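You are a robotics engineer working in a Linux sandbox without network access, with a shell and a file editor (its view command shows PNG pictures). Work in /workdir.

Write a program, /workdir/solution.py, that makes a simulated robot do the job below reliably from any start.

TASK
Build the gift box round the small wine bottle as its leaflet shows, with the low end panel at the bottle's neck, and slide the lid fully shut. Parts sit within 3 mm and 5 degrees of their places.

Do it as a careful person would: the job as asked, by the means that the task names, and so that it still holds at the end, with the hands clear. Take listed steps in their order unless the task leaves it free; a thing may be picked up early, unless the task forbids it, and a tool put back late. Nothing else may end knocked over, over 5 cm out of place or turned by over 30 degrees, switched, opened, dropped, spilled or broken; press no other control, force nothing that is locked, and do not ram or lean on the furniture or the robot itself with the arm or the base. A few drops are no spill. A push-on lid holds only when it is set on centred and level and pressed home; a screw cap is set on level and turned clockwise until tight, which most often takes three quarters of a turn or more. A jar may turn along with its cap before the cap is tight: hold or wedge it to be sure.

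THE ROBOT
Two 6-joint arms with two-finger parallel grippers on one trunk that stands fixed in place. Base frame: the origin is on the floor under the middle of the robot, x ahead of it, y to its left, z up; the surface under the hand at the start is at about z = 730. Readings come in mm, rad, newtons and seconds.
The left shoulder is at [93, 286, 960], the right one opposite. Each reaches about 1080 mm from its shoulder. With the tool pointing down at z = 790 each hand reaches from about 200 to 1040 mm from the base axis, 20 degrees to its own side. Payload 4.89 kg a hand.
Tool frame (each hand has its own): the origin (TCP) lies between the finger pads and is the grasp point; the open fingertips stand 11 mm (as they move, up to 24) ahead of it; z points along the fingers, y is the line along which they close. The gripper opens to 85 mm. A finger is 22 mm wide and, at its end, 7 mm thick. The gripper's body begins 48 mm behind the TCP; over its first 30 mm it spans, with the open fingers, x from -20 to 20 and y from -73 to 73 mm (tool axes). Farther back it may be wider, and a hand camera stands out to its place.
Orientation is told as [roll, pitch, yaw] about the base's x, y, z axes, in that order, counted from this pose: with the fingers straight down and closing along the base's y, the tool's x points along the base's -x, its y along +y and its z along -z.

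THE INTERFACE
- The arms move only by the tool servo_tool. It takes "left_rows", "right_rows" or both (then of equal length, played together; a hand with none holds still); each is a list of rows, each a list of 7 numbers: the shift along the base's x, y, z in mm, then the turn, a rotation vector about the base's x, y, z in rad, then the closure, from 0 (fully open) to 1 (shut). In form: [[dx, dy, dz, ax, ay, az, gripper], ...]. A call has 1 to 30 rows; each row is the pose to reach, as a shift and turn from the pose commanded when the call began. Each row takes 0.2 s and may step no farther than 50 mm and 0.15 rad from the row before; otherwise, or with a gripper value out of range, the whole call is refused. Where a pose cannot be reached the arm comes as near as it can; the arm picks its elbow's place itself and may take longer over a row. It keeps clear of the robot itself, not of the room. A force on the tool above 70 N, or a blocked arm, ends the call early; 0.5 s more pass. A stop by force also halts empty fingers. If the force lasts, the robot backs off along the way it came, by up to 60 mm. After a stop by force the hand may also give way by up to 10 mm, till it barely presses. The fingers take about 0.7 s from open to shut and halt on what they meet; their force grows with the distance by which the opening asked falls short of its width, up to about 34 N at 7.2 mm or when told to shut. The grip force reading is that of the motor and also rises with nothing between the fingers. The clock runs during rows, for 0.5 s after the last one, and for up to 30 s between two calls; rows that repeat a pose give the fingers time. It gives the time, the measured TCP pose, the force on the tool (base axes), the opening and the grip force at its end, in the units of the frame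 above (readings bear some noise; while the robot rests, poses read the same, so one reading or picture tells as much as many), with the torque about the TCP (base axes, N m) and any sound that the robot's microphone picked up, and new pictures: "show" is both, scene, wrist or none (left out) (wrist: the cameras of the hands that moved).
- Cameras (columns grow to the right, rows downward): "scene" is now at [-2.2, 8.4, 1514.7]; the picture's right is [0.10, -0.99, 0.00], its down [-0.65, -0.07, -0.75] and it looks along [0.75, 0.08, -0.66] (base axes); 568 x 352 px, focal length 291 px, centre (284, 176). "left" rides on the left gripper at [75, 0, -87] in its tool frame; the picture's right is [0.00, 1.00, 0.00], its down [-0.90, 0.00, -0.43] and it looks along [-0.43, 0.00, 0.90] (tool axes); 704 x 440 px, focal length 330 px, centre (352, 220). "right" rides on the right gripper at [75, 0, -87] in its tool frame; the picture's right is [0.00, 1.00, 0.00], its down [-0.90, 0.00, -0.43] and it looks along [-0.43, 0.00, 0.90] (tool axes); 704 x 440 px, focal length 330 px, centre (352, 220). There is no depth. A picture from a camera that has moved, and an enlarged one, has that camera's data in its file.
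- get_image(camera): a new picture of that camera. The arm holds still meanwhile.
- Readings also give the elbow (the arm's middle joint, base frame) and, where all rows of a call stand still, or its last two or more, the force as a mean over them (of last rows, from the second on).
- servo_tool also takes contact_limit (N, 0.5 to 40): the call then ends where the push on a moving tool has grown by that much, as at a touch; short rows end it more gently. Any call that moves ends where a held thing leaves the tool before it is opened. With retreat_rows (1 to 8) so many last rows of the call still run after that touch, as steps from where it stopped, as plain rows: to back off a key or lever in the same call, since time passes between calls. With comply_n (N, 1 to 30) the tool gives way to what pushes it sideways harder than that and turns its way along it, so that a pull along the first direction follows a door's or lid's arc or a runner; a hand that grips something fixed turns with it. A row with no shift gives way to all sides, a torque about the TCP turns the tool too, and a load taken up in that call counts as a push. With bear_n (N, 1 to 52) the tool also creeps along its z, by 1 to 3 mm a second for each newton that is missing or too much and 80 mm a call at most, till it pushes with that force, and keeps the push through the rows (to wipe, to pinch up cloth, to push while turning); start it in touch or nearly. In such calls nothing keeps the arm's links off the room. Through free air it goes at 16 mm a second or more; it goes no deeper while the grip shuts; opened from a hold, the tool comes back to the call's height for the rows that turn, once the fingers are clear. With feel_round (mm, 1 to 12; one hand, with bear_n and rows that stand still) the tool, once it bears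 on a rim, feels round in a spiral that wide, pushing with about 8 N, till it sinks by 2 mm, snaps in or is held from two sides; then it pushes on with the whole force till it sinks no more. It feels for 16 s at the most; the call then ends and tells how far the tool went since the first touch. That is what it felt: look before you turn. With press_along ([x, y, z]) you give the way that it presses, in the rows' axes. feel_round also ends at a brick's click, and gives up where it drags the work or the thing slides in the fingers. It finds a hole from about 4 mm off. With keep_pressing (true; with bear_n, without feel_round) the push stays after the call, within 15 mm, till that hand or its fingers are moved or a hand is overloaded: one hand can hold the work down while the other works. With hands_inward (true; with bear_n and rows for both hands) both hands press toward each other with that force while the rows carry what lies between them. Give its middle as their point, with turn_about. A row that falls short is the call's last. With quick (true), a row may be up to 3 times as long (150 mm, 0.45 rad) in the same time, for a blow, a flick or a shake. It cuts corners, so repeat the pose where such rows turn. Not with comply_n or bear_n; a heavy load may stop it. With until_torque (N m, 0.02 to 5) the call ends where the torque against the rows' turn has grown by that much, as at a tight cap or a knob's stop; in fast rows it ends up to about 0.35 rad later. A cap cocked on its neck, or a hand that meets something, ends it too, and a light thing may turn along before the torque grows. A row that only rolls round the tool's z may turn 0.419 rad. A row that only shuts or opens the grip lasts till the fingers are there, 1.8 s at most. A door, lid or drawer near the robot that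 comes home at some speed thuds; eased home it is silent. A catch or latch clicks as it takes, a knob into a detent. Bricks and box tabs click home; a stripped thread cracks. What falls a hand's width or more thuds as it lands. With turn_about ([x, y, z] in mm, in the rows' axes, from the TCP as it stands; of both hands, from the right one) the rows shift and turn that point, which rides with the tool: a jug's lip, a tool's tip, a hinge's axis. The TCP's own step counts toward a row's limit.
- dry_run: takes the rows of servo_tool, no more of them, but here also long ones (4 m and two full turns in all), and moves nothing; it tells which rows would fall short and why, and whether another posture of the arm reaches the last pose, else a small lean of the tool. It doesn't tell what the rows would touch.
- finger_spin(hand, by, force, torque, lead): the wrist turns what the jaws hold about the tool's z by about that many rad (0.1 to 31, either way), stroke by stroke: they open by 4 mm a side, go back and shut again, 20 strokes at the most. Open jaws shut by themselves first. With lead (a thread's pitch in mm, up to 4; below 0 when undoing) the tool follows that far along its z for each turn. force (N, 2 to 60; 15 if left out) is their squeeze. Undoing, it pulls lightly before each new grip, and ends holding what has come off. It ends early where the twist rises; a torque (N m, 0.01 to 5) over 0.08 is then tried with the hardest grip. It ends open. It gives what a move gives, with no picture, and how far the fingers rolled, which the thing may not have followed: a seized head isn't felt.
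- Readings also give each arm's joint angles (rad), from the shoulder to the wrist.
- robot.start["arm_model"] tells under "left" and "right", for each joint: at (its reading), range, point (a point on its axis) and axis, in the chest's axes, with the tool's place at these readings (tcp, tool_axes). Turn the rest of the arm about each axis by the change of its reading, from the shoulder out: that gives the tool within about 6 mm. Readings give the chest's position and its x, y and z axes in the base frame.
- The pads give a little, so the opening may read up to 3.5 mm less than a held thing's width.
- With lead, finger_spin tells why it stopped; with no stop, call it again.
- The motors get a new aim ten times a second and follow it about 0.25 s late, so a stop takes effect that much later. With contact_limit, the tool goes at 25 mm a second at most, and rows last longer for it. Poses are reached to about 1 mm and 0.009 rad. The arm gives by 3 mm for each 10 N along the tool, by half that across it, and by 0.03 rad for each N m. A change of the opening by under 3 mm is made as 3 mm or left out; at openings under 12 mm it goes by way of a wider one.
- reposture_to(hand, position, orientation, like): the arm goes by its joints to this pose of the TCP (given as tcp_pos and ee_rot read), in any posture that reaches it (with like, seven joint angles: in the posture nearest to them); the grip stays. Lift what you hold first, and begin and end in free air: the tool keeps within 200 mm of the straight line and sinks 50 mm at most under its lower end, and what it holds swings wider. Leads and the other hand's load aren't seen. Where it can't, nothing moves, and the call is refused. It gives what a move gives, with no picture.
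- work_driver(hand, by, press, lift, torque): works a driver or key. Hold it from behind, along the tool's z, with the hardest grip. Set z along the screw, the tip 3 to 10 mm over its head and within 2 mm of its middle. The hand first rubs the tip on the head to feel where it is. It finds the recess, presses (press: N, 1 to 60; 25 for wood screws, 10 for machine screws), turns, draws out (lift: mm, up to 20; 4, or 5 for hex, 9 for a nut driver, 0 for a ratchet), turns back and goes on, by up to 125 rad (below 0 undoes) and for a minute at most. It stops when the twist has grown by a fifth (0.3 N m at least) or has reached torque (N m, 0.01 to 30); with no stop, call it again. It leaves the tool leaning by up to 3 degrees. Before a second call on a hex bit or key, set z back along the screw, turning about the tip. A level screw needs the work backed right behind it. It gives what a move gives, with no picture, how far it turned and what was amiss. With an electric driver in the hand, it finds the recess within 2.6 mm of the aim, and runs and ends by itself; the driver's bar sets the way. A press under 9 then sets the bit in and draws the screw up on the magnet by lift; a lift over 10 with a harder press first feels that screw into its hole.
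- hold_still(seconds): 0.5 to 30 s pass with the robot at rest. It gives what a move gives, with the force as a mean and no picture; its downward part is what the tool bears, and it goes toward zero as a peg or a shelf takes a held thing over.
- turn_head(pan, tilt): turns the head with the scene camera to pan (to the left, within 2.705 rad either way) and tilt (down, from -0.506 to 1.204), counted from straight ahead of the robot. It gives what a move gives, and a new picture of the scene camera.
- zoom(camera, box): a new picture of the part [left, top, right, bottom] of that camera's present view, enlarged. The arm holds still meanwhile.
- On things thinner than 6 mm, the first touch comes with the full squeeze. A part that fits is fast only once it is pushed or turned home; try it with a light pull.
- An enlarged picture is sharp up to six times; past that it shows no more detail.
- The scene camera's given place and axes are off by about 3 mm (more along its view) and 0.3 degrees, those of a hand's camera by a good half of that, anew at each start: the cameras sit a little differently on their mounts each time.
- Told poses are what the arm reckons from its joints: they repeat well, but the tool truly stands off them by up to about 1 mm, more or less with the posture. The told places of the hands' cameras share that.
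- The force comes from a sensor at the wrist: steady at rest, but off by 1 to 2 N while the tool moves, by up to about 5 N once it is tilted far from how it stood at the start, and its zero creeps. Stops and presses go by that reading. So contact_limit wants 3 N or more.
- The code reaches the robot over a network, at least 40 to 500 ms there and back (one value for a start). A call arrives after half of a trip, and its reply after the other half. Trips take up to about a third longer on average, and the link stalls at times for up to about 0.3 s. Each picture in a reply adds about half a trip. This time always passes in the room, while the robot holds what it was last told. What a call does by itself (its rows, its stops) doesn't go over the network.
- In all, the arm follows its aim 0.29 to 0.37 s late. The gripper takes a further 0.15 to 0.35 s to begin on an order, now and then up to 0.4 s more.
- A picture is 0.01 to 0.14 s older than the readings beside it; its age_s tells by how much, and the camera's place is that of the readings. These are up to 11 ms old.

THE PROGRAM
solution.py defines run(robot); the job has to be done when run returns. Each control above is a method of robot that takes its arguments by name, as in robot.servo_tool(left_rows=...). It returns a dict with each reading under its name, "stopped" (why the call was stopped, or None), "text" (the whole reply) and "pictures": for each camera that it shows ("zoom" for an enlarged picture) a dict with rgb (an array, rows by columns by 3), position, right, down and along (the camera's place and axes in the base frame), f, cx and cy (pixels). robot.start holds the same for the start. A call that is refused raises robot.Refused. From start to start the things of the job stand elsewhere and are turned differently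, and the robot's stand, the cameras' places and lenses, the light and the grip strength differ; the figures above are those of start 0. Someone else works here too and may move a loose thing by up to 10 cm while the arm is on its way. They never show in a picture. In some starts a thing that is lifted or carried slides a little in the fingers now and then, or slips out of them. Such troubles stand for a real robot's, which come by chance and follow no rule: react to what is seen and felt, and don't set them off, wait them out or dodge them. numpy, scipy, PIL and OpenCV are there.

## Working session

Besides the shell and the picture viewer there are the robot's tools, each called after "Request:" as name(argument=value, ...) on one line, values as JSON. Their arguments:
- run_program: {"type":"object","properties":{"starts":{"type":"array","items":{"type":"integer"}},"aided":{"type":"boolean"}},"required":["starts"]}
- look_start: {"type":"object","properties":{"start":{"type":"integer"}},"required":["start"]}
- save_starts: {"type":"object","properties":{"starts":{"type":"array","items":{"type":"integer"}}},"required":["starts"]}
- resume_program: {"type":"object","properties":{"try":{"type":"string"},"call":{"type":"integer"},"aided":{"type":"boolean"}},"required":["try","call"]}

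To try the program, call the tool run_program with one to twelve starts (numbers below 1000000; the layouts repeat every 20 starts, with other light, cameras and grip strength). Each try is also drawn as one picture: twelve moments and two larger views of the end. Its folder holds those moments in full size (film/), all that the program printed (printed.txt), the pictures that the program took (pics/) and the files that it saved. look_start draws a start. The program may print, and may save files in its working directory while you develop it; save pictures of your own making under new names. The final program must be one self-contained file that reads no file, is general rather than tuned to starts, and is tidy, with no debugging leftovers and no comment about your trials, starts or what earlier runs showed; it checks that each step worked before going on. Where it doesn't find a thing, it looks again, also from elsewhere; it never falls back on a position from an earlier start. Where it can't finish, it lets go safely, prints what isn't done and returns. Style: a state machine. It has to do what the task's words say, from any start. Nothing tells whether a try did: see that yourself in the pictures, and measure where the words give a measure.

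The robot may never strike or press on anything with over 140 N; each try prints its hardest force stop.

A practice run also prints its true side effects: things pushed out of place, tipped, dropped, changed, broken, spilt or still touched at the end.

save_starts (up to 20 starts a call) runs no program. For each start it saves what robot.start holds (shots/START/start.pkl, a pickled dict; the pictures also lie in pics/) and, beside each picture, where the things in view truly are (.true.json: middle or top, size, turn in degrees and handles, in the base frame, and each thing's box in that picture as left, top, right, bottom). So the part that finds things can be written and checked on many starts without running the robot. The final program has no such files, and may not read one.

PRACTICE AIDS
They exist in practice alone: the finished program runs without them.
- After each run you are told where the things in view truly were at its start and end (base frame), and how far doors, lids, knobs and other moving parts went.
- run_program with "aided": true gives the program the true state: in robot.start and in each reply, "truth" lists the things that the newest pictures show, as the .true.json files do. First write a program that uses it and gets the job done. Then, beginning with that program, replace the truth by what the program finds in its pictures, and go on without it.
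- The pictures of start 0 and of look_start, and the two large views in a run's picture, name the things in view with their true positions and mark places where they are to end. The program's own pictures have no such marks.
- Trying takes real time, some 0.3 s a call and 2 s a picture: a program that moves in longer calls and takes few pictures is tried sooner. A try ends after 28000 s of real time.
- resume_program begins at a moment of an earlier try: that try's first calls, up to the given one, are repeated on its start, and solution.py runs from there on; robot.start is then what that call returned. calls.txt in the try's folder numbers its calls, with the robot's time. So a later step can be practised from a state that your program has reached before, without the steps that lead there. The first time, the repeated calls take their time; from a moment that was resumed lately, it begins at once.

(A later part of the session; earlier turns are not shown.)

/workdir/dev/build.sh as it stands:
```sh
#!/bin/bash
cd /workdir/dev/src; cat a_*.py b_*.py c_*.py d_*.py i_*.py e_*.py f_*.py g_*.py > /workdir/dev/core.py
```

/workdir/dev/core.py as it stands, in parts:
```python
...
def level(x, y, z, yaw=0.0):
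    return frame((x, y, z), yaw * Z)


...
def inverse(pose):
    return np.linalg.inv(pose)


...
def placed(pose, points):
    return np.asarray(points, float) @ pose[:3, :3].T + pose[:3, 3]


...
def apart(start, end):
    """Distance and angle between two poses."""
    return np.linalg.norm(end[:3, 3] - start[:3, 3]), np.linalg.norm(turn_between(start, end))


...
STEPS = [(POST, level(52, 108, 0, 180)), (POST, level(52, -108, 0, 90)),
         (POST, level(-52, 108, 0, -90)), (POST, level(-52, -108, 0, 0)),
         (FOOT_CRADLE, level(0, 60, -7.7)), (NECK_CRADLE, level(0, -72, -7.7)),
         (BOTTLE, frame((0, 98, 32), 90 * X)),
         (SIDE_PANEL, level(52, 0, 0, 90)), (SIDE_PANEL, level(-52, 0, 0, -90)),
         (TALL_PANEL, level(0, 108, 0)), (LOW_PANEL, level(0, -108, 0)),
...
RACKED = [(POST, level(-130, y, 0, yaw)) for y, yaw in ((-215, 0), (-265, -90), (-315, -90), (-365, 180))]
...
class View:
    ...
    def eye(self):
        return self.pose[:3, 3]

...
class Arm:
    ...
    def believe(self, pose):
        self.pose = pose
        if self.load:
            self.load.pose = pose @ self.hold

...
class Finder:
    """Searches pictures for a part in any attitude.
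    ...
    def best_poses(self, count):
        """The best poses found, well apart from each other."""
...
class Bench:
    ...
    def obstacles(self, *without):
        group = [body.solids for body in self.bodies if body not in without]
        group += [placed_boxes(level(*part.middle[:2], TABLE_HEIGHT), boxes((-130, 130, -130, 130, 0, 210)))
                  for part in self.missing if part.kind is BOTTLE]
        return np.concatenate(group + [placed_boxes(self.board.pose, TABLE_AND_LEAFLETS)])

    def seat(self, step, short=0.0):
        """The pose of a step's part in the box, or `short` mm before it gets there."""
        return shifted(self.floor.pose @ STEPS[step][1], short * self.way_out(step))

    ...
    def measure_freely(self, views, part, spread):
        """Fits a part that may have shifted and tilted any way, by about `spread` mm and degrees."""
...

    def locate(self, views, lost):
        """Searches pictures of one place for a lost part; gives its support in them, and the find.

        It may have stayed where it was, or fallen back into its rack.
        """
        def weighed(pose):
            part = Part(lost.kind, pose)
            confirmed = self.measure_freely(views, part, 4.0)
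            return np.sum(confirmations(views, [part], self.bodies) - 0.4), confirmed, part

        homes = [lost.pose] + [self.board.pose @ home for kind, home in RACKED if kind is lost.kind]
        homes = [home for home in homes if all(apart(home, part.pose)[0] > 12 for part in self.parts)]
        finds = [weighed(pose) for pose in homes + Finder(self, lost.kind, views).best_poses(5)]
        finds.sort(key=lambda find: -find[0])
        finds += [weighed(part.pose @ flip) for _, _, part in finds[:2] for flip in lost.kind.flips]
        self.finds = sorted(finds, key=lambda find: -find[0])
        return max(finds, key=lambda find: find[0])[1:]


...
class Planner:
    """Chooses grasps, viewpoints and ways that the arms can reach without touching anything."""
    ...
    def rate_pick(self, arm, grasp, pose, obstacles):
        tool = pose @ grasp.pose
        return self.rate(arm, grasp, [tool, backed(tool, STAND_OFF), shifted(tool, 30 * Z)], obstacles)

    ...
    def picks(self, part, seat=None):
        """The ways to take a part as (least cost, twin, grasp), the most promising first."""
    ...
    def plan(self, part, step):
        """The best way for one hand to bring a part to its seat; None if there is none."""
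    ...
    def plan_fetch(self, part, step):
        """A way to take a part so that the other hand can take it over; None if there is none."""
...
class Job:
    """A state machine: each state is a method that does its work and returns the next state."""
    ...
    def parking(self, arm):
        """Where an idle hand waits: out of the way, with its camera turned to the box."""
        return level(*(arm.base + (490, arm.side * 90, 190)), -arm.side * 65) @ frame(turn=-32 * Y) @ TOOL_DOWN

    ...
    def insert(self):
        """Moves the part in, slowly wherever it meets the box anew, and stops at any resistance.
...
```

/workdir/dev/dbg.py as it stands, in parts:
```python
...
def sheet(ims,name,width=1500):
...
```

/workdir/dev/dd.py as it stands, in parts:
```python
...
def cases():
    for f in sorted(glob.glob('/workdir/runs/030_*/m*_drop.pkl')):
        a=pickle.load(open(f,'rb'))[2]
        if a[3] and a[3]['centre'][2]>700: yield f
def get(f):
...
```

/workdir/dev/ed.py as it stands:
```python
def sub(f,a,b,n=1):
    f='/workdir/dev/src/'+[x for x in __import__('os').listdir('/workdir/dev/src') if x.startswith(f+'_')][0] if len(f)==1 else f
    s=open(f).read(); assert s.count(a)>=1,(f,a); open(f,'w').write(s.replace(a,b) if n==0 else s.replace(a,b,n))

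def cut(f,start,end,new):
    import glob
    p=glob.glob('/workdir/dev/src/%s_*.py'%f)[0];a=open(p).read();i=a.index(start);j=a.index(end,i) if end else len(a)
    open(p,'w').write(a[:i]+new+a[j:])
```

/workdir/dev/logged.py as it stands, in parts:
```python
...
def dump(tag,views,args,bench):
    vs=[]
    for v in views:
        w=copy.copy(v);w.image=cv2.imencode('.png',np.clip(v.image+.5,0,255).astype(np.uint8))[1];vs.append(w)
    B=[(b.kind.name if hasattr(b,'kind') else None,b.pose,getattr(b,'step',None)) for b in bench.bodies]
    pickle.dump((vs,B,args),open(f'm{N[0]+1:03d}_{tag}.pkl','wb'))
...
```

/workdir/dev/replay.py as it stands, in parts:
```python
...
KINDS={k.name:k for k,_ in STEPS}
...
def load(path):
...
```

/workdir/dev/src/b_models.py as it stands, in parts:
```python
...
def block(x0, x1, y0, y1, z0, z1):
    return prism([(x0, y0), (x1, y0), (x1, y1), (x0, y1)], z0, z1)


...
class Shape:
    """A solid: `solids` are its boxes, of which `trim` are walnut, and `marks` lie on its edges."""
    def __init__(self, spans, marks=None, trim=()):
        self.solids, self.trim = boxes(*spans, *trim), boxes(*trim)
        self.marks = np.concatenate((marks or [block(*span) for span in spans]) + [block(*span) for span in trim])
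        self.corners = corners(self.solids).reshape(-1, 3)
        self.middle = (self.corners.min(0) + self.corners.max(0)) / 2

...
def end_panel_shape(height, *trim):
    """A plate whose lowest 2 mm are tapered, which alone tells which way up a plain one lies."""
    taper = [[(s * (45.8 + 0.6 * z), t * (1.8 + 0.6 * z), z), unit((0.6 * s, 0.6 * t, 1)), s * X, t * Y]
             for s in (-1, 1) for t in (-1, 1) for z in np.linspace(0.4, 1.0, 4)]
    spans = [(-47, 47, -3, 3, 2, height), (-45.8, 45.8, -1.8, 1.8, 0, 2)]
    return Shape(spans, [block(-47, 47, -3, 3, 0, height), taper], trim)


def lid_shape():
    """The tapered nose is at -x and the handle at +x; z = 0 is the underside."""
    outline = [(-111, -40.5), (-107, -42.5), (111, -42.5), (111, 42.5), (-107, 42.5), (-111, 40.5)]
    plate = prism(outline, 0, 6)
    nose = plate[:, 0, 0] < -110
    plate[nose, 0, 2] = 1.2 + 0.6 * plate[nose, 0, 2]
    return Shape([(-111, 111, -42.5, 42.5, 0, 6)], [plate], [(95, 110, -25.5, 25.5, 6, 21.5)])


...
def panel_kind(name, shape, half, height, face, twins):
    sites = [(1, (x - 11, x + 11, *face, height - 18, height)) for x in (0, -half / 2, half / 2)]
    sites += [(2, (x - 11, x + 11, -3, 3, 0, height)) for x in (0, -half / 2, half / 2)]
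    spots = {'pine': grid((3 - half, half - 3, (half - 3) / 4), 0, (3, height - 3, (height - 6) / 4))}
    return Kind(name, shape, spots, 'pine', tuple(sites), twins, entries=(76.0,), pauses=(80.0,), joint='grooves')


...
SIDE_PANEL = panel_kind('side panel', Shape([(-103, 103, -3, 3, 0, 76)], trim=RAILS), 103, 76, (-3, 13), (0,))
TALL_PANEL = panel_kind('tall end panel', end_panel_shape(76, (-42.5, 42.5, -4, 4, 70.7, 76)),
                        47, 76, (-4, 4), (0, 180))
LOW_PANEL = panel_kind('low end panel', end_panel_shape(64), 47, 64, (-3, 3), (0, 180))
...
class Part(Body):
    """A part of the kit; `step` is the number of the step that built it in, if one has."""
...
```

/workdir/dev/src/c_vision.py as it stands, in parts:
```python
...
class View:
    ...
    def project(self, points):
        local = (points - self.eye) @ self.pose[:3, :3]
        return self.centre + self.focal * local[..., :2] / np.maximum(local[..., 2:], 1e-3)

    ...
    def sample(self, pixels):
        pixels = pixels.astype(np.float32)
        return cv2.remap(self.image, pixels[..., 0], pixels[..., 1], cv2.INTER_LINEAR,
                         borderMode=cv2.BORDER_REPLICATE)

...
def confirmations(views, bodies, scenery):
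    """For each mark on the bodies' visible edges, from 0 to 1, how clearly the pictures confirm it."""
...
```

```bash
cd /workdir/dev; for f in logged.py brief.py drops.py dd.py t15.py t16.py t17.py ed.py cpl.py; do echo "#### $f"; cat $f; done
```

```text
#### logged.py
"""dev only: logs states and measurements, saves overlays and checkpoints"""
import sys,pickle,time,os,copy; sys.path.insert(0,'/workdir/dev')
import core
from dbg import *
np.set_printoptions(precision=1,suppress=True,linewidth=200)
LOG=[];N=[0];JOB=[None]
def log(*a):
    with open('log.txt','a') as f: print(*a,file=f)
class Tap:
    def __init__(s,r): s.r=r;s.start=r.start;s.Refused=r.Refused;s.n=0;s.t=0;s.truth=None
    def __getattr__(s,k):
        f=getattr(s.r,k)
        def g(**kw):
            out=f(**kw);s.n+=1;s.t=out.get('t',s.t)
            if out.get('truth'): s.truth=out['truth']
            if out.get('stopped') or 'heard' in out['text'] or 'out of reach' in out['text']:
                log('   !',s.n,str(out.get('stopped'))[:120],[l[:80] for l in out['text'].split('\n') if 'heard' in l or 'reach' in l])
            if k=='hold_still': log('     w',*[(out[a+'_ft_force'][2],out.get(a+'_mean force',[0,0,'-'])[2]) for a in ('left','right')])
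            if 'contact_limit' in kw:
                a='left' if 'left_rows' in kw else 'right';log('     f',np.array(out[a+'_tcp_pos']),np.array(out[a+'_ft_force']),np.array(out[a+'_wrist_torque'])*100)
            return out
        return g
def keep(tag,views,bodies,bench):
    N[0]+=1
    ims=[]
    for v in views:
        c=around(v,bodies[:1],25);sc=min(3,max(1,420/max(c[2]-c[0],c[3]-c[1],1)))
        ims.append(overlay(v,bodies,bench.bodies,sc,c,1.5))
    try: sheet(ims,f'm{N[0]:03d}_{tag}.jpg',sum(i.shape[1]+4 for i in ims))
    except Exception as e: pass
def dump(tag,views,args,bench):
    vs=[]
    for v in views:
        w=copy.copy(v);w.image=cv2.imencode('.png',np.clip(v.image+.5,0,255).astype(np.uint8))[1];vs.append(w)
    B=[(b.kind.name if hasattr(b,'kind') else None,b.pose,getattr(b,'step',None)) for b in bench.bodies]
    pickle.dump((vs,B,args),open(f'm{N[0]+1:03d}_{tag}.pkl','wb'))
def wrap(name,pick):
    f=getattr(Bench,name)
    def g(self,views,*a,**k):
        if getattr(self,'quiet',0): return f(self,views,*a,**k)
        body=pick(self,*a);before=body.pose;mid=body.middle
        if name=='measure_seated' and JOB[0].plan and body is not JOB[0].plan.part:
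            r=f(self,views,*a,**k);d=body.middle-mid;t=turn_between(before,body.pose)
            if np.linalg.norm(d)>1.3 or np.linalg.norm(t)>1.6 or r<.6:
                dump('old',views,(self.bodies.index(body),None),self);keep('old',views,[body],self);log('  ',N[0],'old',body.step,'d',d,t,round(r,2))
            return r
        dump(name[8:],views,(self.bodies.index(body) if body in self.bodies else None,a[0].pose if name=='measure_held' else None),self) if name!='measure_box' else None
        t=time.time();r=f(self,views,*a,**k)
        sup=[round(float(self.support([v],body)),2) for v in views]
        if name!='measure_box': keep(name[8:],views,[body]+[b for b in self.box if b is not body],self)
        log('  ',N[0],name[8:],'d',body.middle-mid,turn_between(before,body.pose),'sup',sup,round(r,2) if np.isscalar(r) else vec(r)*[1,1,1,10,10,10] if r is not None else '','at',body.middle,f'{time.time()-t:.1f}s')
        return r
    setattr(Bench,name,g)
for n,p in (('measure_kit',lambda s,*a:s.floor),('measure_head',lambda s,*a:s.floor),('measure_box',lambda s:s.floor),('measure_loose',lambda s,p,*a:p),('measure_seated',lambda s,p:p),('measure_freely',lambda s,p,*a:p),('measure_held',lambda s,a:a.load)): wrap(n,p)
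_loc=Bench.locate
def locate(self,views,lost,*a):
    kind=lost.kind;dump('locate',views,(kind.name,lost.pose),self)
    self.quiet=1;t=time.time();res=_loc(self,views,lost,*a);r=res[::-1];self.quiet=0
    if r[0]: keep('locate',views,[r[0]],self)
    else: N[0]+=1
    log('  ',N[0],'locate',len(views),kind.name,r[0] and f'{r[0].middle} {r[0].pose[:3,2]} {heading(r[0].pose[:3,0]):.0f}',round(r[1],2),f'{time.time()-t:.1f}s');return res
Bench.locate=locate
_fo=Arm.follow
def follow(self,poses,**o):
    before=self.aim;r=_fo(self,poses,**o)
    if not r: log('      e',self.name[0],int(apart(before,self.aim)[0]),'slow' if o else 'fast',np.round(self.pose[:3,3]-self.aim[:3,3],2).tolist(),np.round(turn_between(self.aim,self.pose),2).tolist())
    return r
Arm.follow=follow
_si=Arm.sight
def sight(self,p):
    _si(self,p);log('      b',self.name[0],np.round(self.bias,2).tolist(),int(heading(self.pose[:3,0])),np.round(self.pose[:3,3]-getattr(self,'aim',self.pose)[:3,3],2).tolist(),np.round(turn_between(getattr(self,'aim',self.pose),self.pose),2).tolist())
Arm.sight=sight
STATES='survey calibrate choose search approach grip lift offer take_over carry align insert release inspect recover finish review find_grooves give_up lay_nose'.split()
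KINDS={k.name:k for k,_ in STEPS}
def save(job,n):
    b,c=job.bench,job.cameras;o=copy.copy(c.whole['scene']);o.image=None
    pickle.dump(dict(board=b.board.pose,floor=b.floor.pose,parts=[(p.kind.name,p.pose,p.step) for p in b.parts],missing=[(p.kind.name,p.pose) for p in b.missing],doubted=[b.parts.index(p) for p in b.doubted],
        mounts=c.mounts,gains=c.gains,overview=o,arms=[(a.bias,a.asked,a.aim) for a in job.arms]),open(f'cp{n}.pkl','wb'))
def restore(robot,path):
    d=pickle.load(open(path,'rb'))
    run=os.path.dirname(path);st=pickle.load(open(run+'/start.pkl','rb'));now=robot.start
    tap=Tap(robot);tap.start=st;job=Job(tap);tap.start={**st,**{k:v for k,v in now.items() if k!='pictures'}}
    b=job.bench=Bench(d['board']);b.floor.pose=d['floor'];b.parts=[];job.planner=Planner(b,job.arms)
    for n,p,s in d['parts']: q=Part(KINDS[n],p);q.step=s;b.parts.append(q)
    b.missing=[Part(KINDS[n],x) for n,x in d['missing']];b.doubted=[b.parts[i] for i in d.get('doubted',[])];c=job.cameras
    c.mounts,c.gains,c.whole['scene']=d['mounts'],d['gains'],d['overview']
    for a,(bias,asked,*aim) in zip(job.arms,d['arms']): a.bias=bias;a.sightings=10;a.asked=asked;a.read(tap.start);a.aim=aim[0] if aim else a.pose
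    job.survey=job.choose;job.calibrated=True;tap.n=int(path.split('/cp')[1][:-4])
    pickle.dump(st,open('start.pkl','wb'))
    return tap,job
RNG=[None]
def force_drop(job,tap,far=None):
    arm=job.plan.arm;rng=RNG[0]
    goal=job.bench.seat(job.step,job.plan.part.kind.entries[0]+HOVER_GAP)@inverse(arm.hold)
    rows=job.planner.way(arm,goal) or [];far=far if far is not None else rng.choice([0,30,60,90,130,180,400])
    fine=[r for a,b in zip([arm.pose]+rows,rows) for r in between(a,b,15.)]
    way=[r for r in fine[:int(far/15)]]
    if way: arm.follow(way)
    log('   FORCED DROP',job.plan.part.kind.name,far,job.plan.part.middle)
    arm.set_opening(arm.opening+12);arm.asked=0.0
    job.move(arm,[arm.aim]*5)
    raise Setback('forced drop did not fall')
def run(robot,stop=None,cp=None,drops=None,seed=0):
    if cp: tap,job=restore(robot,cp)
    else:
        tap=Tap(robot);job=Job(tap);pickle.dump(dict(robot.start),open('start.pkl','wb'))
    t0=time.time();JOB[0]=job;RNG[0]=np.random.default_rng(seed+int(np.sum(tap.start['pictures']['scene']['rgb'])))
    def w(n):
        f=getattr(job,n)
        def g():
            if stop and stop(job,n): return None
            log(f'{n} step {job.step} call {tap.n} t {tap.t:.0f} real {time.time()-t0:.0f}')
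            if n=='choose': save(job,tap.n)
            if n in('choose','insert','find_grooves','finish') and tap.truth:
                log('   T',*[f"{t['name'].split()[-1]}{t['centre']}y{t['yaw']}t{t['tilt']}" for t in tap.truth if 'wine bottle' in t['name'] or 'floor' in t['name']])
            try:
                if n=='carry' and drops and drops(job): force_drop(job,tap)
                r=f()
            except Setback as e: log('  SETBACK',e);raise
            if n=='choose' and r and r.__name__=='approach' and job.plan.grasp:
                p=job.plan;log('   plan',p.part.kind.name,p.arm.name,'cost',round(p.cost,1),p.grasp.pose[:3,3],p.grasp.pose[:3,2],'w',p.grasp.width,p.opening,p.direct)
            if n=='insert': log('   short',round(job.short,1))
            if n=='grip': log('   opening',job.plan.arm.opening)
            if n=='inspect': pass
            return r
        g.__name__=n;setattr(job,n,g)
    for n in STATES:
        if hasattr(job,n): w(n)
    job.run();print('setbacks',job.setbacks,'real',round(time.time()-t0))
#### brief.py
import sys,re,glob,numpy as np
for a in sys.argv[1:]:
  for d in sorted(glob.glob('/workdir/runs/'+a+'*')):
    print('==',d.split('/')[-1]);st='';pk=[]
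    for l in open(d+'/log.txt'):
        l=l.rstrip()
        if not l.startswith(' '):
            if pk: print(' ',st,pk) if len(pk)>3 else 0;pk=[]
            st=' '.join(l.split()[:5:2]);
            if l.startswith('review'): print(' ',st)
            continue
        m=re.match(r'\s+(\d+) (\w+) d \[(.*?)\] \[(.*?)\] sup (\[.*?\]) (\S*)',l)
        if l.startswith('     w '):
            v=eval('['+l[7:].replace(') (','),(')+']');pk.append(v[arm=='right'][0])
        if '   plan' in l: arm='right' if ' right ' in l else 'left'
        if m:
            k=m.group(2);dd=np.array(m.group(3).split(),float);r=np.array(m.group(4).split(),float)
            if k in('kit','head'): continue
            if np.linalg.norm(dd)>(1.7 if k=='seated' else 3.5) or np.linalg.norm(r)>2.5 or float(m.group(6))<.65: print(' ',st,re.sub(r'\s+',' ',l).split(' at ')[0][:125])
        elif 'SETBACK' in l or ' old ' in l: print(' ',st,re.sub(r'\s+',' ',l)[:95])
        elif l.startswith('   !') and 'changed by as much' not in l: print(' ',st,re.sub(r'\s+',' ',l)[22:70])
        elif re.search('locate [234]',l) and float(l.split()[-2])>.45 and (not st.startswith('search 0') or float(l.split()[-2])<.65):
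            print(' ',st,re.sub(r'\s+',' ',l)[:120])
        elif 'plan' in l and (float(l.split('cost')[1].split()[0])>6 or 'False' in l): print(' ',st,re.sub(r'\s+',' ',l))
    print('  end',st)
#### drops.py
"""dev only: drops parts and records views with the truth"""
from logged import *
def moving_drop(job,rng,far=None):
    arm=job.plan.arm;part=arm.load;step=[k for k,(kd,_) in enumerate(STEPS) if kd is part.kind];step=job.step if job.step in step else rng.choice(step)
    goal=job.bench.seat(step,part.kind.entries[0]+HOVER_GAP)@inverse(arm.hold)
    rows=job.planner.way(arm,goal) or [arm.aim];k=int(far if far is not None else rng.choice([0,0,1,2,3,4,5,6,8,11]))
    k=min(k,len(rows)-1);rows=rows[:k+3] if k else [arm.aim]*3
    cl=1-(arm.opening+9)/85
    R=[[*(p[:3,3]-arm.aim[:3,3]),*np.radians(turn_between(arm.aim,p)),1.0 if i<k-1 else max(cl,0)] for i,p in enumerate(rows)]
    r=arm.robot.servo_tool(**{arm.name+'_rows':np.array(R).tolist()},show='none');arm.read(r);arm.aim=rows[-1] if not r['stopped'] else arm.pose
    arm.asked=arm.opening
    log('   FORCED DROP',part.kind.name,k,part.middle)
    arm.carry(None);job.bench.lose(part);arm.line(shifted(arm.aim,25*Z))
    return part
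NAMES={POST:'post',FOOT_CRADLE:'foot cradle',NECK_CRADLE:'neck cradle',SIDE_PANEL:'side panel',TALL_PANEL:'tall end',LOW_PANEL:'low end',LID:'lid'}
def run(robot):
    tap=Tap(robot);job=Job(tap);JOB[0]=job;pickle.dump(dict(robot.start),open('start.pkl','wb'))
    rng=np.random.default_rng(int(np.sum(tap.start['pictures']['scene']['rgb'])))
    job.survey();job.calibrate();b=job.bench
    while b.missing: job.search()
    extra=[];ob=b.obstacles
    b.obstacles=lambda *w:np.concatenate([ob(*w)]+extra)
    for kind in (POST,[FOOT_CRADLE,NECK_CRADLE][rng.integers(2)],[SIDE_PANEL,SIDE_PANEL,TALL_PANEL,LOW_PANEL][rng.integers(4)],[LID,POST][rng.integers(2)]):
        try:
            job.step=int(rng.choice([k for k,(kd,_) in enumerate(STEPS) if kd is kind]))
            parts=[p for p in b.parts if p.kind is kind]
            plans=[p for p in (job.planner.plan(p,job.step) for p in parts) if p]
            if not plans: continue
            job.plan=min(plans,key=lambda p:p.cost) if kind is not POST else plans[rng.integers(len(plans))]
            job.park(job.other(job.plan.arm));job.approach();job.grip();origin=job.plan.part.pose;job.lift()
            part=moving_drop(job,rng);b.missing.remove(part)
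            blk=placed_boxes(level(*part.middle[:2],730),boxes((-90,90,-90,90,0,70)));extra.append(blk)
            for a in job.arms: job.park(a)
            spot=part.middle;patch=spot+grid((-60,60,20),(-60,60,20),0);patch[:,2]=b.ground(patch)+5
            views=[job.cameras.zoom('scene',np.concatenate([patch+(60,60,80),patch-(60,60,0)]))];truth=[tap.truth];zooms=[]
            arm=job.free_hand_for(spot);hv=[]
            for i in range(3):
                v=job.look(arm,job.planner.clearest_viewpoints(arm,patch,300,hv));hv+=v;truth.append(tap.truth)
                known=[p.middle for p in b.parts]+[e[0,3] for e in extra[:-1]]
                c=[t for T in truth for t in T or [] if NAMES[kind] in t['name'] and not any(np.linalg.norm(np.array(t['centre'])-m)<9 for m in known)]
                if v and c:
                    job.cameras.whole[arm.name].pose=v[0].pose
                    zooms.append(job.cameras.zoom(arm.name,np.array(c[0]['centre'])+corners(boxes((-1,1,-1,1,-1,1)))[0]*max(c[0]['size'])*.45))
            N[0]+=1;dump('drop',views+hv+zooms,(kind.name,part.pose,origin,c[0] if c else None,len(hv)),b)
            log('   TRUTH',c[0] if c else None)
            if c: extra[-1]=placed_boxes(level(*c[0]['centre'][:2],730),boxes((-1,1,-1,1,0,0))*[[1],[1],[1],[1],[max(c[0]['size'])/2]]+np.array([[0,0,0]]*3+[c[0]['centre'][2]*Z-730*Z,(c[0]['foot_top_z'][1]-c[0]['centre'][2])*Z]))
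        except Setback as e: log('SETBACK',e);print(e)
#### dd.py
from replay import *
def cases():
    for f in sorted(glob.glob('/workdir/runs/030_*/m*_drop.pkl')):
        a=pickle.load(open(f,'rb'))[2]
        if a[3] and a[3]['centre'][2]>700: yield f
def get(f):
    c=f.replace('/','_');c='/tmp/cache'+c
    if not os.path.exists(c):
        views,b,args=load(f)
        for v in views: v.image=v.image.astype(np.float16)
        pickle.dump([v.__dict__ for v in views],open(c,'wb'))
    vs,B,args=pickle.load(open(f,'rb'));views=[]
    for d in pickle.load(open(c,'rb')):
        v=View.__new__(View);v.__dict__.update(d);v.image=v.image.astype(np.float32);views.append(v)
    bench=Bench(B[0][1]);bench.floor.pose=B[2][1];bench.parts=[];bench.missing=[]
    for n,p,s in B[3:]:
        q=Part(KINDS[n],p);q.step=s;bench.parts.append(q)
    return views,bench,args
if __name__=='__main__':
    ims=[]
    for k,f in enumerate(cases()):
        views,b,a=get(f);t=a[3]
        if t['tilt']<5 and a[0]=='lid' or np.linalg.norm(placed(a[2],KINDS[a[0]].shape.middle)-t['centre'])<9: continue
        v=views[1+a[4]] if len(views)>1+a[4] else views[1]
        im=cv2.resize(overlay(v,[],[],1,None,1.4),(298,186),interpolation=cv2.INTER_AREA)
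        cv2.putText(im,f'{k}',(3,16),0,.6,(0,255,255),2);ims.append(im)
    sheet(ims,'/tmp/a.png',1510)
#### t15.py
from dd import *
import time,sys
from multiprocessing import Pool
C=list(cases())
def one(k):
    f=C[k];views,b,a=get(f);kind=KINDS[a[0]];t=a[3];t0=time.time();out=[]
    lost=Part(kind,a[1])
    def d(p): return f"{np.linalg.norm(p.middle-t['centre']):.0f}/{angle_between(p.pose[:3,2],Z):.0f}"
    for vs in (views[:1+a[4]],views[1+a[4]:]):
        if not vs: continue
        s,p=b.locate(vs,lost);lost=p
        alt=next((x for x in b.finds if not any(is_near(x[2].pose@level(0,0,0,tw),p.pose,4,10) for tw in kind.twins)),None)
        out.append(f"s{s:.2f} {d(p)} e{b.finds[0][0]:.0f}"+(f" alt {d(alt[2])} e{alt[0]:.0f}" if alt else ''))
    ims=[]
    for v in vs:
        c=around(v,[p],12)
        if min(c[2]-c[0],c[3]-c[1])>5: ims.append(overlay(v,[p],b.bodies,min(3,330/max(c[2]-c[0],c[3]-c[1],1)),c,1.6))
    if ims: sheet(ims,f'/tmp/c{k}.png',1020)
    return f"{k} {a[0][:9]} t{t['tilt']} "+' | '.join(out)+f' {time.time()-t0:.0f}s'
if __name__=='__main__':
    for r in Pool(2).imap(one,[int(a) for a in sys.argv[1:]] or range(len(C))): print(r,flush=True)
#### t16.py
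from dd import *
from multiprocessing import Pool
C=list(cases())
def one(k):
    views,b,a=get(C[k]);kind=KINDS[a[0]];t=a[3]
    vs=[views[0]]+views[1+a[4]:]
    s,p=b.locate(views if k not in(10,14) else vs[1:],Part(kind,a[1]))
    out=[]
    for f in kind.flips:
        q=Part(kind,p.pose@f);b.measure_freely(vs,q,4.0);rec=[]
        for tr in traces_of(vs,[q],b.bodies):
            tr.match(2);rec.append((tr.strength,np.abs(tr.misses()),tr.view.focal/np.linalg.norm(q.middle-tr.view.eye)))
        out.append((q.pose,rec))
    return k,a[0],t,out
if __name__=='__main__':
    sel=[k for k in range(len(C)) if k in (2,5,6,8,10,13,14,16,17,19,21,23,27,30,31,34,37,9,40,26)]
    pickle.dump(Pool(2).map(one,sel),open('/tmp/flips.pkl','wb'))
#### t17.py
from dd import *
R=pickle.load(open('/tmp/flips.pkl','rb'))
def ev(rec,m):
    e=0
    for s,miss,sc in rec:
        ok=miss<max(1.3,.45*sc)
        e+=[np.sum((s>0)*(miss<1.3)-.5),np.sum((s>0)*ok-.5),np.sum(s*ok-.3),np.sum(s*ok-.4),np.sum(s*np.exp(-(miss/max(1.2,.4*sc))**2)-.25)][m]
    return e
for k,n,t,out in R:
    row=[]
    for m in range(5):
        E=[ev(r,m) for p,r in out];o=np.argsort(E)[::-1]
        row.append(f"{angle_between(out[o[0]][0][:3,2],Z):3.0f}#{o[0]} {E[o[0]]:4.0f}+{E[o[0]]-E[o[1]]:<3.0f}")
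    print(f'{k:2d} {n[:8]} t{t["tilt"]:<3}',*row,sep=' | ')
#### ed.py
def sub(f,a,b,n=1):
    f='/workdir/dev/src/'+[x for x in __import__('os').listdir('/workdir/dev/src') if x.startswith(f+'_')][0] if len(f)==1 else f
    s=open(f).read(); assert s.count(a)>=1,(f,a); open(f,'w').write(s.replace(a,b) if n==0 else s.replace(a,b,n))

def cut(f,start,end,new):
    import glob
    p=glob.glob('/workdir/dev/src/%s_*.py'%f)[0];a=open(p).read();i=a.index(start);j=a.index(end,i) if end else len(a)
    open(p,'w').write(a[:i]+new+a[j:])
#### cpl.py
from replay import *
import logged,time
class R:
    Refused=Exception
    def __init__(s,run): s.start=pickle.load(open(run+'/start.pkl','rb'))
def job_at(cp):
    cwd=os.getcwd();os.chdir('/tmp')
    tap,job=logged.restore(R(os.path.dirname(cp)),cp);os.chdir(cwd)
    for a in job.arms: a.believe(job.parking(a))
    return job
```

```bash
cd /workdir/dev; export OMP_NUM_THREADS=1; cat dbg.py replay.py ov.py lg.sh; python t15.py 37 19 27; cp /tmp/c37.png /tmp/a.png
```

```text
import cv2,numpy as np
from core import *
def overlay(view,bodies,scenery,scale=2,crop=None,gain=1.0):
    im=np.clip(view.image*gain,0,255).astype(np.uint8)[:,:,::-1]
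    im=cv2.resize(im,None,fx=scale,fy=scale,interpolation=cv2.INTER_CUBIC)
    for t in traces_of([view],bodies,scenery) if bodies else []:
        t.match(2);m=t.misses()
        for p,s,e in zip(t.pixels,t.strength,m):
            c=(0,255,0) if s>0 and abs(e)<1.3 else (0,0,255)
            q=((p+0.5)*scale-0.5).round().astype(int)
            cv2.circle(im,tuple(map(int,q)),1 if scale>=1.5 else 0,c,-1)
    if crop is not None:
        x0,y0,x1,y1=(np.array(crop)*scale).astype(int);im=im[max(y0,0):y1,max(x0,0):x1]
    return im
def around(view,bodies,pad=15):
    px=view.project(np.concatenate([b.corners for b in bodies]))
    return [*np.clip(px.min(0)-pad,0,view.size),*np.clip(px.max(0)+pad,0,view.size)]
def sheet(ims,name,width=1500):
    rows=[];row=[];w=0
    for im in ims:
        if im.size==0: continue
        if im.shape[1]>width: im=cv2.resize(im,None,fx=width/im.shape[1],fy=width/im.shape[1],interpolation=cv2.INTER_AREA)[:,:width]
        if w+im.shape[1]>width: rows.append(row);row=[];w=0
        row.append(im);w+=im.shape[1]+4
    rows.append(row)
    H=sum(max(i.shape[0] for i in r)+4 for r in rows)
    M=np.zeros((H,width,3),np.uint8);y=0
    for r in rows:
        x=0
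        for i in r: M[y:y+i.shape[0],x:x+i.shape[1]]=i;x+=i.shape[1]+4
        y+=max(i.shape[0] for i in r)+4
    cv2.imwrite(name,M)
def vec(pose): return np.r_[pose[:3,3],Rotation.from_matrix(pose[:3,:3]).as_rotvec(degrees=True)]
def layouts():
    import re
    L={};s=None
    for line in open('/workdir/tab.txt'):
        if line.startswith('---'): s=int(line.split()[1]);L[s]={};continue
        m=re.match(r'\s+([a-z ]+?)\s+\[(.*?)\] \[(.*?)\] (\S+) (\S+)',line)
        if m: L[s][m.group(1)]=(np.array(eval(m.group(2))),float(m.group(4)),float(m.group(5)))
    for s in L: L[s]['K']=L[s]['small sliding lid'][0]+[20,286,-13]
    return L
class FakeRobot:
    def __init__(s,n):
        import pickle
        s.start=pickle.load(open(f'/workdir/shots/{n}/start.pkl','rb'))
from dbg import *
import pickle,glob
np.set_printoptions(precision=1,suppress=True,linewidth=200)
KINDS={k.name:k for k,_ in STEPS}
import os,functools,core
@functools.lru_cache(2)
def thumbs(d):
    fs=sorted(glob.glob(d+'/pics/*.png'));return fs,[cv2.resize(cv2.imread(f,0),(32,20),interpolation=cv2.INTER_AREA).astype(float) for f in fs]
def reblur(path,w):
    old=cv2.imdecode(w.image,1).astype(np.float32)
    fs,T=thumbs(os.path.dirname(path));t=cv2.resize(cv2.cvtColor(old,cv2.COLOR_RGB2GRAY),(32,20),interpolation=cv2.INTER_AREA)
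    e=[np.std(x/x.mean()-t/t.mean()) for x in T];raw=cv2.imread(fs[np.argmin(e)])[:,:,::-1].astype(np.float32)
    g=np.median(old/np.maximum(cv2.GaussianBlur(raw,(0,0),.8),1),(0,1))
    return View(dict(rgb=raw,f=1,cx=0,cy=0),None,np.array(g),None).image
def load(path):
    vs,B,args=pickle.load(open(path,'rb'))
    views=[]
    for w in vs:
        v=View.__new__(View);v.__dict__.update({k:x for k,x in w.__dict__.items() if k in('pose','size','focal','centre','robot_solids')});v.image=reblur(path,w);views.append(v)
    bench=Bench(B[0][1]);bench.floor.pose=B[2][1];bench.parts=[];bench.missing=[]
    for n,p,s in B[3:]:
        q=Part(KINDS[n],p);q.step=s;bench.parts.append(q)
    return views,bench,args
class FakeArm:
    def __init__(s,pose,part): s.pose=pose;s.load=part;s.hold=inverse(pose)@part.pose
    def carry(s,p): s.hold=inverse(s.pose)@p.pose
def facepts(body,eye,m=2.0):
    P=[]
    for b in body.solids:
        for k in range(3):
            for s in (-1,1):
                n=s*b[k];c=b[3]+n*b[4,k]
                if unit(eye-c)@n<0.2: continue
                i,j=[a for a in range(3) if a!=k]
                if min(b[4,i],b[4,j])<m: continue
                for u in np.linspace(-1,1,5):
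                    for v in np.linspace(-1,1,5):
                        P.append((c+u*(b[4,i]-m)*b[i]+v*(b[4,j]-m)*b[j],abs(n[2])>.7))
    return P
import sys
from replay import *
def show(files,size=420,pad=14,measure=True):
    ims=[]
    for f in files:
        f=glob.glob('/workdir/runs/%s/m%03d_*.pkl'%(f.split('/')[0],int(f.split('/')[1])))[0]
        views,b,args=load(f);part=b.bodies[args[0]]
        if not measure: pass
        elif 'held' in f: b.measure_held(views,FakeArm(args[1],part))
        elif 'seated' in f: b.measure_seated(views,part)
        elif 'offered' in f: b.measure_offered(views,part)
        else: b.measure_loose(views,part)
        print(f[-26:],part.middle,[round(b.support([v],part),2) for v in views])
        for v in views:
            c=around(v,[part],pad);sc=min(6,size/max(c[2]-c[0],c[3]-c[1],1))
            ims.append(overlay(v,[part]+[x for x in b.box if x is not part],b.bodies,sc,c,1.8))
    sheet(ims,'/tmp/a.png',1500)
if __name__=='__main__': show(sys.argv[1:])
#!/bin/bash
# lg.sh run step
awk -v s=$2 '/^[a-z]/{on=($3==s && $1!="choose")} on' /workdir/runs/$1/log.txt | sed -e 's/(\(left\|right\) hand): the force.*//' -e 's/ real .*//' -e 's/ [0-9.]*s$//' -e 's/  */ /g' | grep -v "^ [be] [lr] " | cut -c1-130
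37 tall end  t0 s0.87 2/180 e124 alt 3/0 e36 | s0.85 2/180 e88 alt 2/0 e20 11s
19 tall end  t0 s0.64 2/179 e90 alt 2/0 e63 | s0.82 2/0 e87 alt 2/180 e51 11s
27 low end p t0 s0.87 1/0 e116 alt 1/180 e113 | s0.78 2/179 e44 alt 2/1 e37 8s
```

View /tmp/a.png

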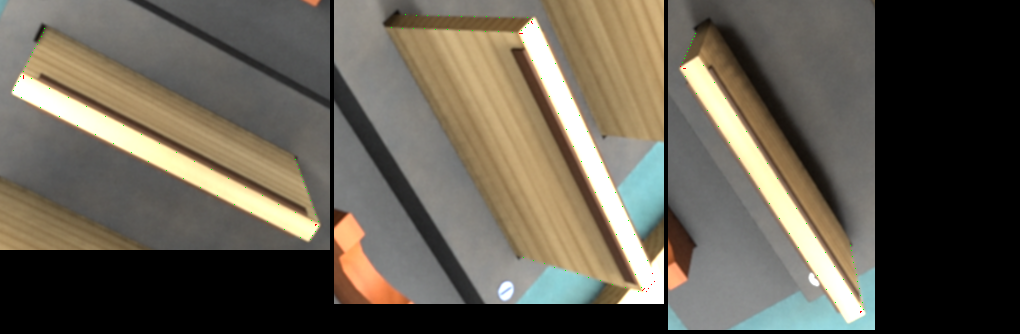

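```bash
cd /workdir/dev; export OMP_NUM_THREADS=1; cat > t18.py <<'E'
from dd import *
C=list(cases())
ims=[]
for k in (37,19):
    views,b,a=get(C[k]);kind=KINDS[a[0]];t=a[3]
    vs=views[1+a[4]:]
    p=Part(kind,a[2]) if k==37 else b.locate(vs,Part(kind,a[1]))[1]
    p.shape=end_panel_shape(76)
    print(b.measure_freely(vs,p,3.0),p.middle,t)
    for v in vs:
        s=np.sign(placed(inverse(p.pose),v.eye)[1])
        xs,zs=np.meshgrid(np.arange(-50,50,.2),np.arange(80,55,-.2))
        pts=placed(p.pose,np.stack([xs,0*xs+s*3.2,zs],-1))
        im=np.clip(v.sample(v.project(pts))*1.4,0,255).astype(np.uint8)[:,:,::-1].copy()
        for z in (60,65,70,75): im[int((80-z)*5),:12]=(0,255,0)
        for x in (-45,-40,40,45): im[-10:,int((x+50)*5)]=(0,255,0)
        ims.append(im)
sheet(ims,'/tmp/a.png',1520)
E
python t18.py
```

```text
0.9690721649484536 [722.9 156.9 784.7] {'name': 'tall end panel', 'centre': [725.0, 156.0, 785.0], 'size': [94.0, 8.0, 76.0], 'yaw': -90.0, 'tilt': 0, 'foot_top_z': [747.0, 823.0]}
0.8611111111111112 [741.6 272.5 805.8] {'name': 'tall end panel', 'centre': [741.0, 271.0, 805.0], 'size': [94.0, 8.0, 76.0], 'yaw': -66.0, 'tilt': 0, 'foot_top_z': [767.0, 843.0]}
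```

View /tmp/a.png

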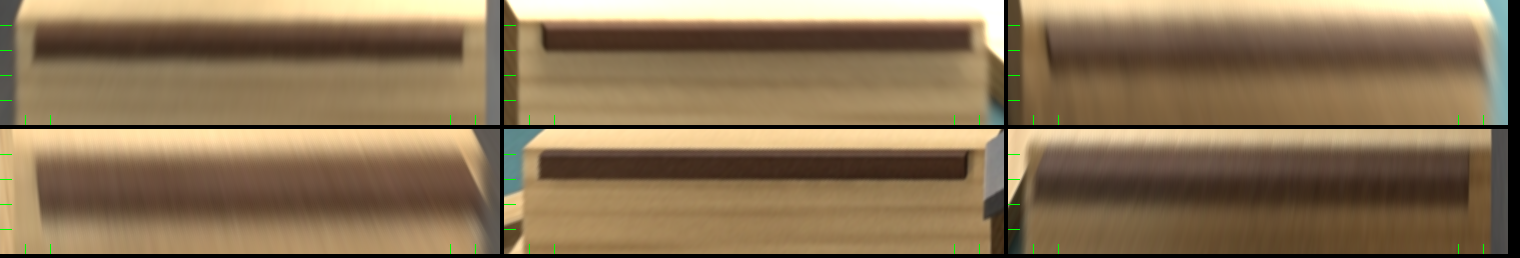

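```bash
cd /workdir/dev; export OMP_NUM_THREADS=1; cat > /tmp/e.py <<'E'
import sys; sys.path.insert(0,'/workdir/dev')
from ed import *
sub('b',"""np.concatenate((marks or [block(*span) for span in spans]) + [block(*span) for span in trim])""","""np.concatenate(marks or [block(*span) for span in (*spans, *trim)])""")
sub('b',"""    return Shape(spans, [block(-47, 47, -3, 3, 0, height), taper], trim)""",
"""    strips = [marks[(marks[:, 0, 2] < height) & (np.abs(marks[:, 0, 1]) == 4)] for marks in (block(*span) for span in trim)]
    return Shape(spans, [block(-47, 47, -3, 3, 0, height), taper, *strips], trim)""")
sub('b',"""    return Shape([(-111, 111, -42.5, 42.5, 0, 6)], [plate], [(95, 110, -25.5, 25.5, 6, 21.5)])""",
"""    handle = (95, 110, -25.5, 25.5, 6, 21.5)
    return Shape([(-111, 111, -42.5, 42.5, 0, 6)], [plate, block(*handle)], [handle])""")
sub('b',"""TALL_PANEL = panel_kind('tall end panel', end_panel_shape(76, (-42.5, 42.5, -4, 4, 70.7, 76)),
                        47, 76, (-4, 4), (0, 180))""","""STRIPS = [(-42.5, 42.5, 3, 4, 70.7, 76), (-42.5, 42.5, -4, -3, 70.7, 76)]
TALL_PANEL = panel_kind('tall end panel', end_panel_shape(76, *STRIPS), 47, 76, (-4, 4), (0, 180))""")
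E
python /tmp/e.py; bash build.sh; python t16.py; python t17.py | cut -d'|' -f1,5
```

```text
 2 low end  t9   |   8#1   95+4   
 5 neck cra t114 | 113#1  107+112 
 6 side pan t101 | 101#3  118+30  
 8 corner p t90  |  90#3  102+13  
 9 neck cra t0   |   0#1   78+104 
10 corner p t109 | 109#3   99+42  
13 side pan t90  |  93#3  104+15  
14 corner p t90  |  90#3  105+23  
16 side pan t102 | 101#3  138+14  
17 corner p t104 | 103#3   34+11  
19 tall end t0   |   0#1  134+60  
21 corner p t90  |  90#3  160+0   
23 low end  t109 | 109#0   98+8   
26 foot cra t0   |   1#1  140+135 
27 low end  t0   | 179#1   91+9   
30 neck cra t90  |  90#1  156+151 
31 tall end t107 | 107#1  126+16  
34 side pan t96  |  95#3  106+34  
37 tall end t0   |   0#1  173+54  
40 neck cra t0   |   0#1   92+131 
```

```bash
cd /workdir/dev; export OMP_NUM_THREADS=1; cat > /tmp/e.py <<'E'
import sys; sys.path.insert(0,'/workdir/dev')
from ed import *
cut('e',"    def locate(self, views, lost):",None,'''    def locate(self, views, lost):
        """Searches pictures of one place for a lost part; gives its support in them, and the find.

        It may have stayed where it was or fallen back into its rack, and is unlikely to be upside down.
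        """
        def weighed(pose):
            part = Part(lost.kind, pose)
            confirmed = self.measure_freely(views, part, 4.0)
            evidence = np.sum(confirmations(views, [part], self.bodies) - 0.4)
            return evidence + 10 * min(0, part.pose[:3, 2] @ lost.pose[:3, 2]), confirmed, part

        homes = [self.board.pose @ home for kind, home in RACKED if kind is lost.kind]
        homes = [home for home in homes if all(apart(home, part.pose)[0] > 12 for part in self.parts)]
        finds = [weighed(pose) for pose in [lost.pose, *homes, *Finder(self, lost.kind, views).best_poses(5)]]
        finds.sort(key=lambda find: -find[0])
        finds += [weighed(part.pose @ flip) for _, _, part in finds[:2] for flip in lost.kind.flips]
        return max(finds, key=lambda find: find[0])[1:]
''')
E
python /tmp/e.py; bash build.sh
cat > t19.py <<'E'
"""poses of dropped parts -> /workdir/dev/dropped.pkl"""
from dd import *
from multiprocessing import Pool
C=list(cases())
def one(k):
    views,b,a=get(C[k]);kind=KINDS[a[0]];t=a[3]
    s,p=b.locate(views[:1+a[4]],Part(kind,a[1]))
    if len(views)>1+a[4] and k!=40: s,p=b.locate([views[0]]+views[1+a[4]:],p)
    return k,p.pose,s,np.linalg.norm(p.middle-t['centre'])
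if __name__=='__main__':
    R=Pool(2).map(one,range(len(C)));pickle.dump(R,open('dropped.pkl','wb'))
    print([(k,round(s,2),round(d)) for k,_,s,d in R if s<.6 or d>4])
E
time python t19.py
cat > t20.py <<'E'
from dd import *
import cpl,time,sys
from multiprocessing import Pool
C=list(cases());R=pickle.load(open('/workdir/dev/dropped.pkl','rb'))
def setup(k):
    views,b,a=get(C[k]);kind=KINDS[a[0]];p=Part(kind,R[k][1])
    job=Job(cpl.R(os.path.dirname(C[k])));job.bench=b;job.planner=Planner(b,job.arms)
    for x in job.arms: x.believe(job.parking(x))
    steps=[s for s,(kd,_) in enumerate(STEPS) if kd is kind];step=steps[k%len(steps)]
    b.parts.append(p)
    for s in range(step):
        q=next((q for q in b.parts if q.kind is STEPS[s][0] and q.step is None and q is not p),None)
        if q is None: q=Part(STEPS[s][0],np.eye(4));b.parts.append(q)
        q.step,q.pose=s,b.seat(s)
    job.step=step
    return job,p,step
def one(k):
    job,p,step=setup(k);b=job.bench;t=time.time()
    pl=job.planner.plan(p,step) or job.planner.plan_fetch(p,step)
    ob=b.obstacles(p)
    anyg=pl or any(job.planner.rate_pick(arm,g,p.pose@level(0,0,0,tw),ob)[0]<np.inf for _,tw,g in job.planner.picks(p) for arm in job.arms)
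    rel=inverse(b.board.pose)@p.pose
    return f"{k:2d} {p.kind.name[:9]} s{step} K{b.board.pose[0,3]:.0f} {placed(rel,p.shape.middle).round().astype(int)} z{rel[:3,2]} "+(f"{'direct' if pl.direct else 'fetch'} {pl.cost:.1f}" if pl else f'NONE any={bool(anyg)}')+f' {time.time()-t:.0f}s'
if __name__=='__main__':
    for r in Pool(2).imap(one,[int(a) for a in sys.argv[1:]] or range(len(C))): print(r,flush=True)
E
time python t20.py
```

```text
[(14, np.float64(0.89), 142)]
 0 corner po s0 K834 [-130 -265   35] z[ 0. -0.  1.] direct 1.3 0s
 1 foot crad s4 K834 [116 238  -1] z[0. 0. 1.] direct 5.3 1s
 2 low end p s10 K834 [-58 315  43] z[-0.1 -0.   1. ] direct 2.4 1s
 3 lid s11 K834 [ -10 -269   13] z[-0.  0.  1.] direct 1.0 0s
 4 corner po s0 K734 [-124 -341   42] z[0. 0. 1.] direct 1.8 0s
 5 neck crad s5 K734 [-181  199  -15] z[-0.9  0.  -0.4] fetch 2.7 0s
 6 side pane s7 K734 [ 93 284   3] z[ 0.9  0.3 -0.2] fetch 5.0 0s
 7 corner po s3 K734 [-130 -215   35] z[ 0. -0.  1.] direct 0.4 0s
 8 corner po s0 K736 [ -57 -163   -5] z[ 1.  0. -0.] NONE any=False 2s
 9 neck crad s5 K736 [-153  242    5] z[ 0. -0.  1.] direct 1.1 0s
10 corner po s2 K736 [-187 -331   -8] z[-0.9  0.3 -0.3] fetch 7.5 2s
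11 corner po s3 K784 [-131 -214   35] z[-0.  0.  1.] direct 0.5 0s
12 foot crad s4 K784 [-154  101   -1] z[ 0. -0.  1.] direct 1.2 1s
13 side pane s8 K784 [ 60 227  10] z[-1.   0.   0.1] fetch 4.6 0s
14 corner po s2 K784 [-130 -215   35] z[-0.  0.  1.] direct 1.2 0s
15 corner po s3 K784 [-124 -256   42] z[-0.  0.  1.] direct 0.4 0s
16 side pane s7 K784 [114 273  -1] z[ 1.  -0.1 -0.2] NONE any=False 0s
17 corner po s1 K786 [-130 -167    4] z[-0.   1.  -0.2] fetch 3.6 3s
18 foot crad s4 K786 [-196  168  -12] z[-0.  0.  1.] direct 3.2 1s
19 tall end  s9 K786 [-44 201  50] z[-0. -0.  1.] direct 1.4 1s
20 lid s11 K786 [ -12 -276   13] z[-0. -0.  1.] direct 0.0 0s
21 corner po s1 K786 [-121 -137   -6] z[-1.  0.  0.] direct 14.5 1s
22 foot crad s4 K786 [-128  146    0] z[ 0. -0.  1.] direct 1.2 0s
23 low end p s10 K786 [-94 366  11] z[1.  0.  0.3] NONE any=False 4s
24 lid s11 K786 [ -18 -288   13] z[-0.  0.  1.] direct 0.0 0s
25 corner po s1 K886 [-130 -265   34] z[-0.  0.  1.] direct 4.1 0s
26 foot crad s4 K886 [-130  312   11] z[-0.  0.  1.] direct 2.2 0s
27 low end p s10 K886 [-55 335  43] z[-0.  0.  1.] direct 8.3 2s
28 corner po s0 K886 [-131 -365   35] z[-0.  0.  1.] direct 11.5 1s
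29 corner po s1 K835 [-130 -265   35] z[-0. -0.  1.] direct 3.5 0s
30 neck crad s5 K835 [-165  179    8] z[-0.3 -1.  -0. ] fetch 5.9 10s
31 tall end  s9 K835 [-89 162  10] z[-0.9 -0.2 -0.3] fetch 7.6 6s
32 corner po s0 K685 [-129 -265   34] z[ 0. -0.  1.] direct 1.3 0s
33 foot crad s4 K685 [ 95 265   0] z[ 0. -0.  1.] direct 1.2 0s
34 side pane s7 K685 [ 63 123   5] z[ 1.   0.1 -0.1] fetch 4.8 0s
35 lid s11 K685 [  -6 -265   12] z[-0.  0.  1.] direct 0.0 0s
36 corner po s0 K784 [ -79 -127   28] z[-0.  0.  1.] direct 2.2 0s
37 tall end  s9 K784 [-61 236  29] z[0. 0. 1.] direct 1.4 0s
38 lid s11 K784 [ -19 -292   13] z[-0.  0.  1.] direct 0.0 0s
39 corner po s3 K886 [-122 -343   41] z[-0.  0.  1.] direct 0.5 0s
40 neck crad s5 K886 [-106  149    5] z[-0. -0.  1.] direct 4.3 1s
41 lid s11 K886 [ -20 -292   13] z[-0.  0.  1.] direct 1.6 0s
real	5m33.480s
user	9m4.840s
sys	0m25.881s

real	0m24.159s
user	0m43.576s
sys	0m1.156s
```

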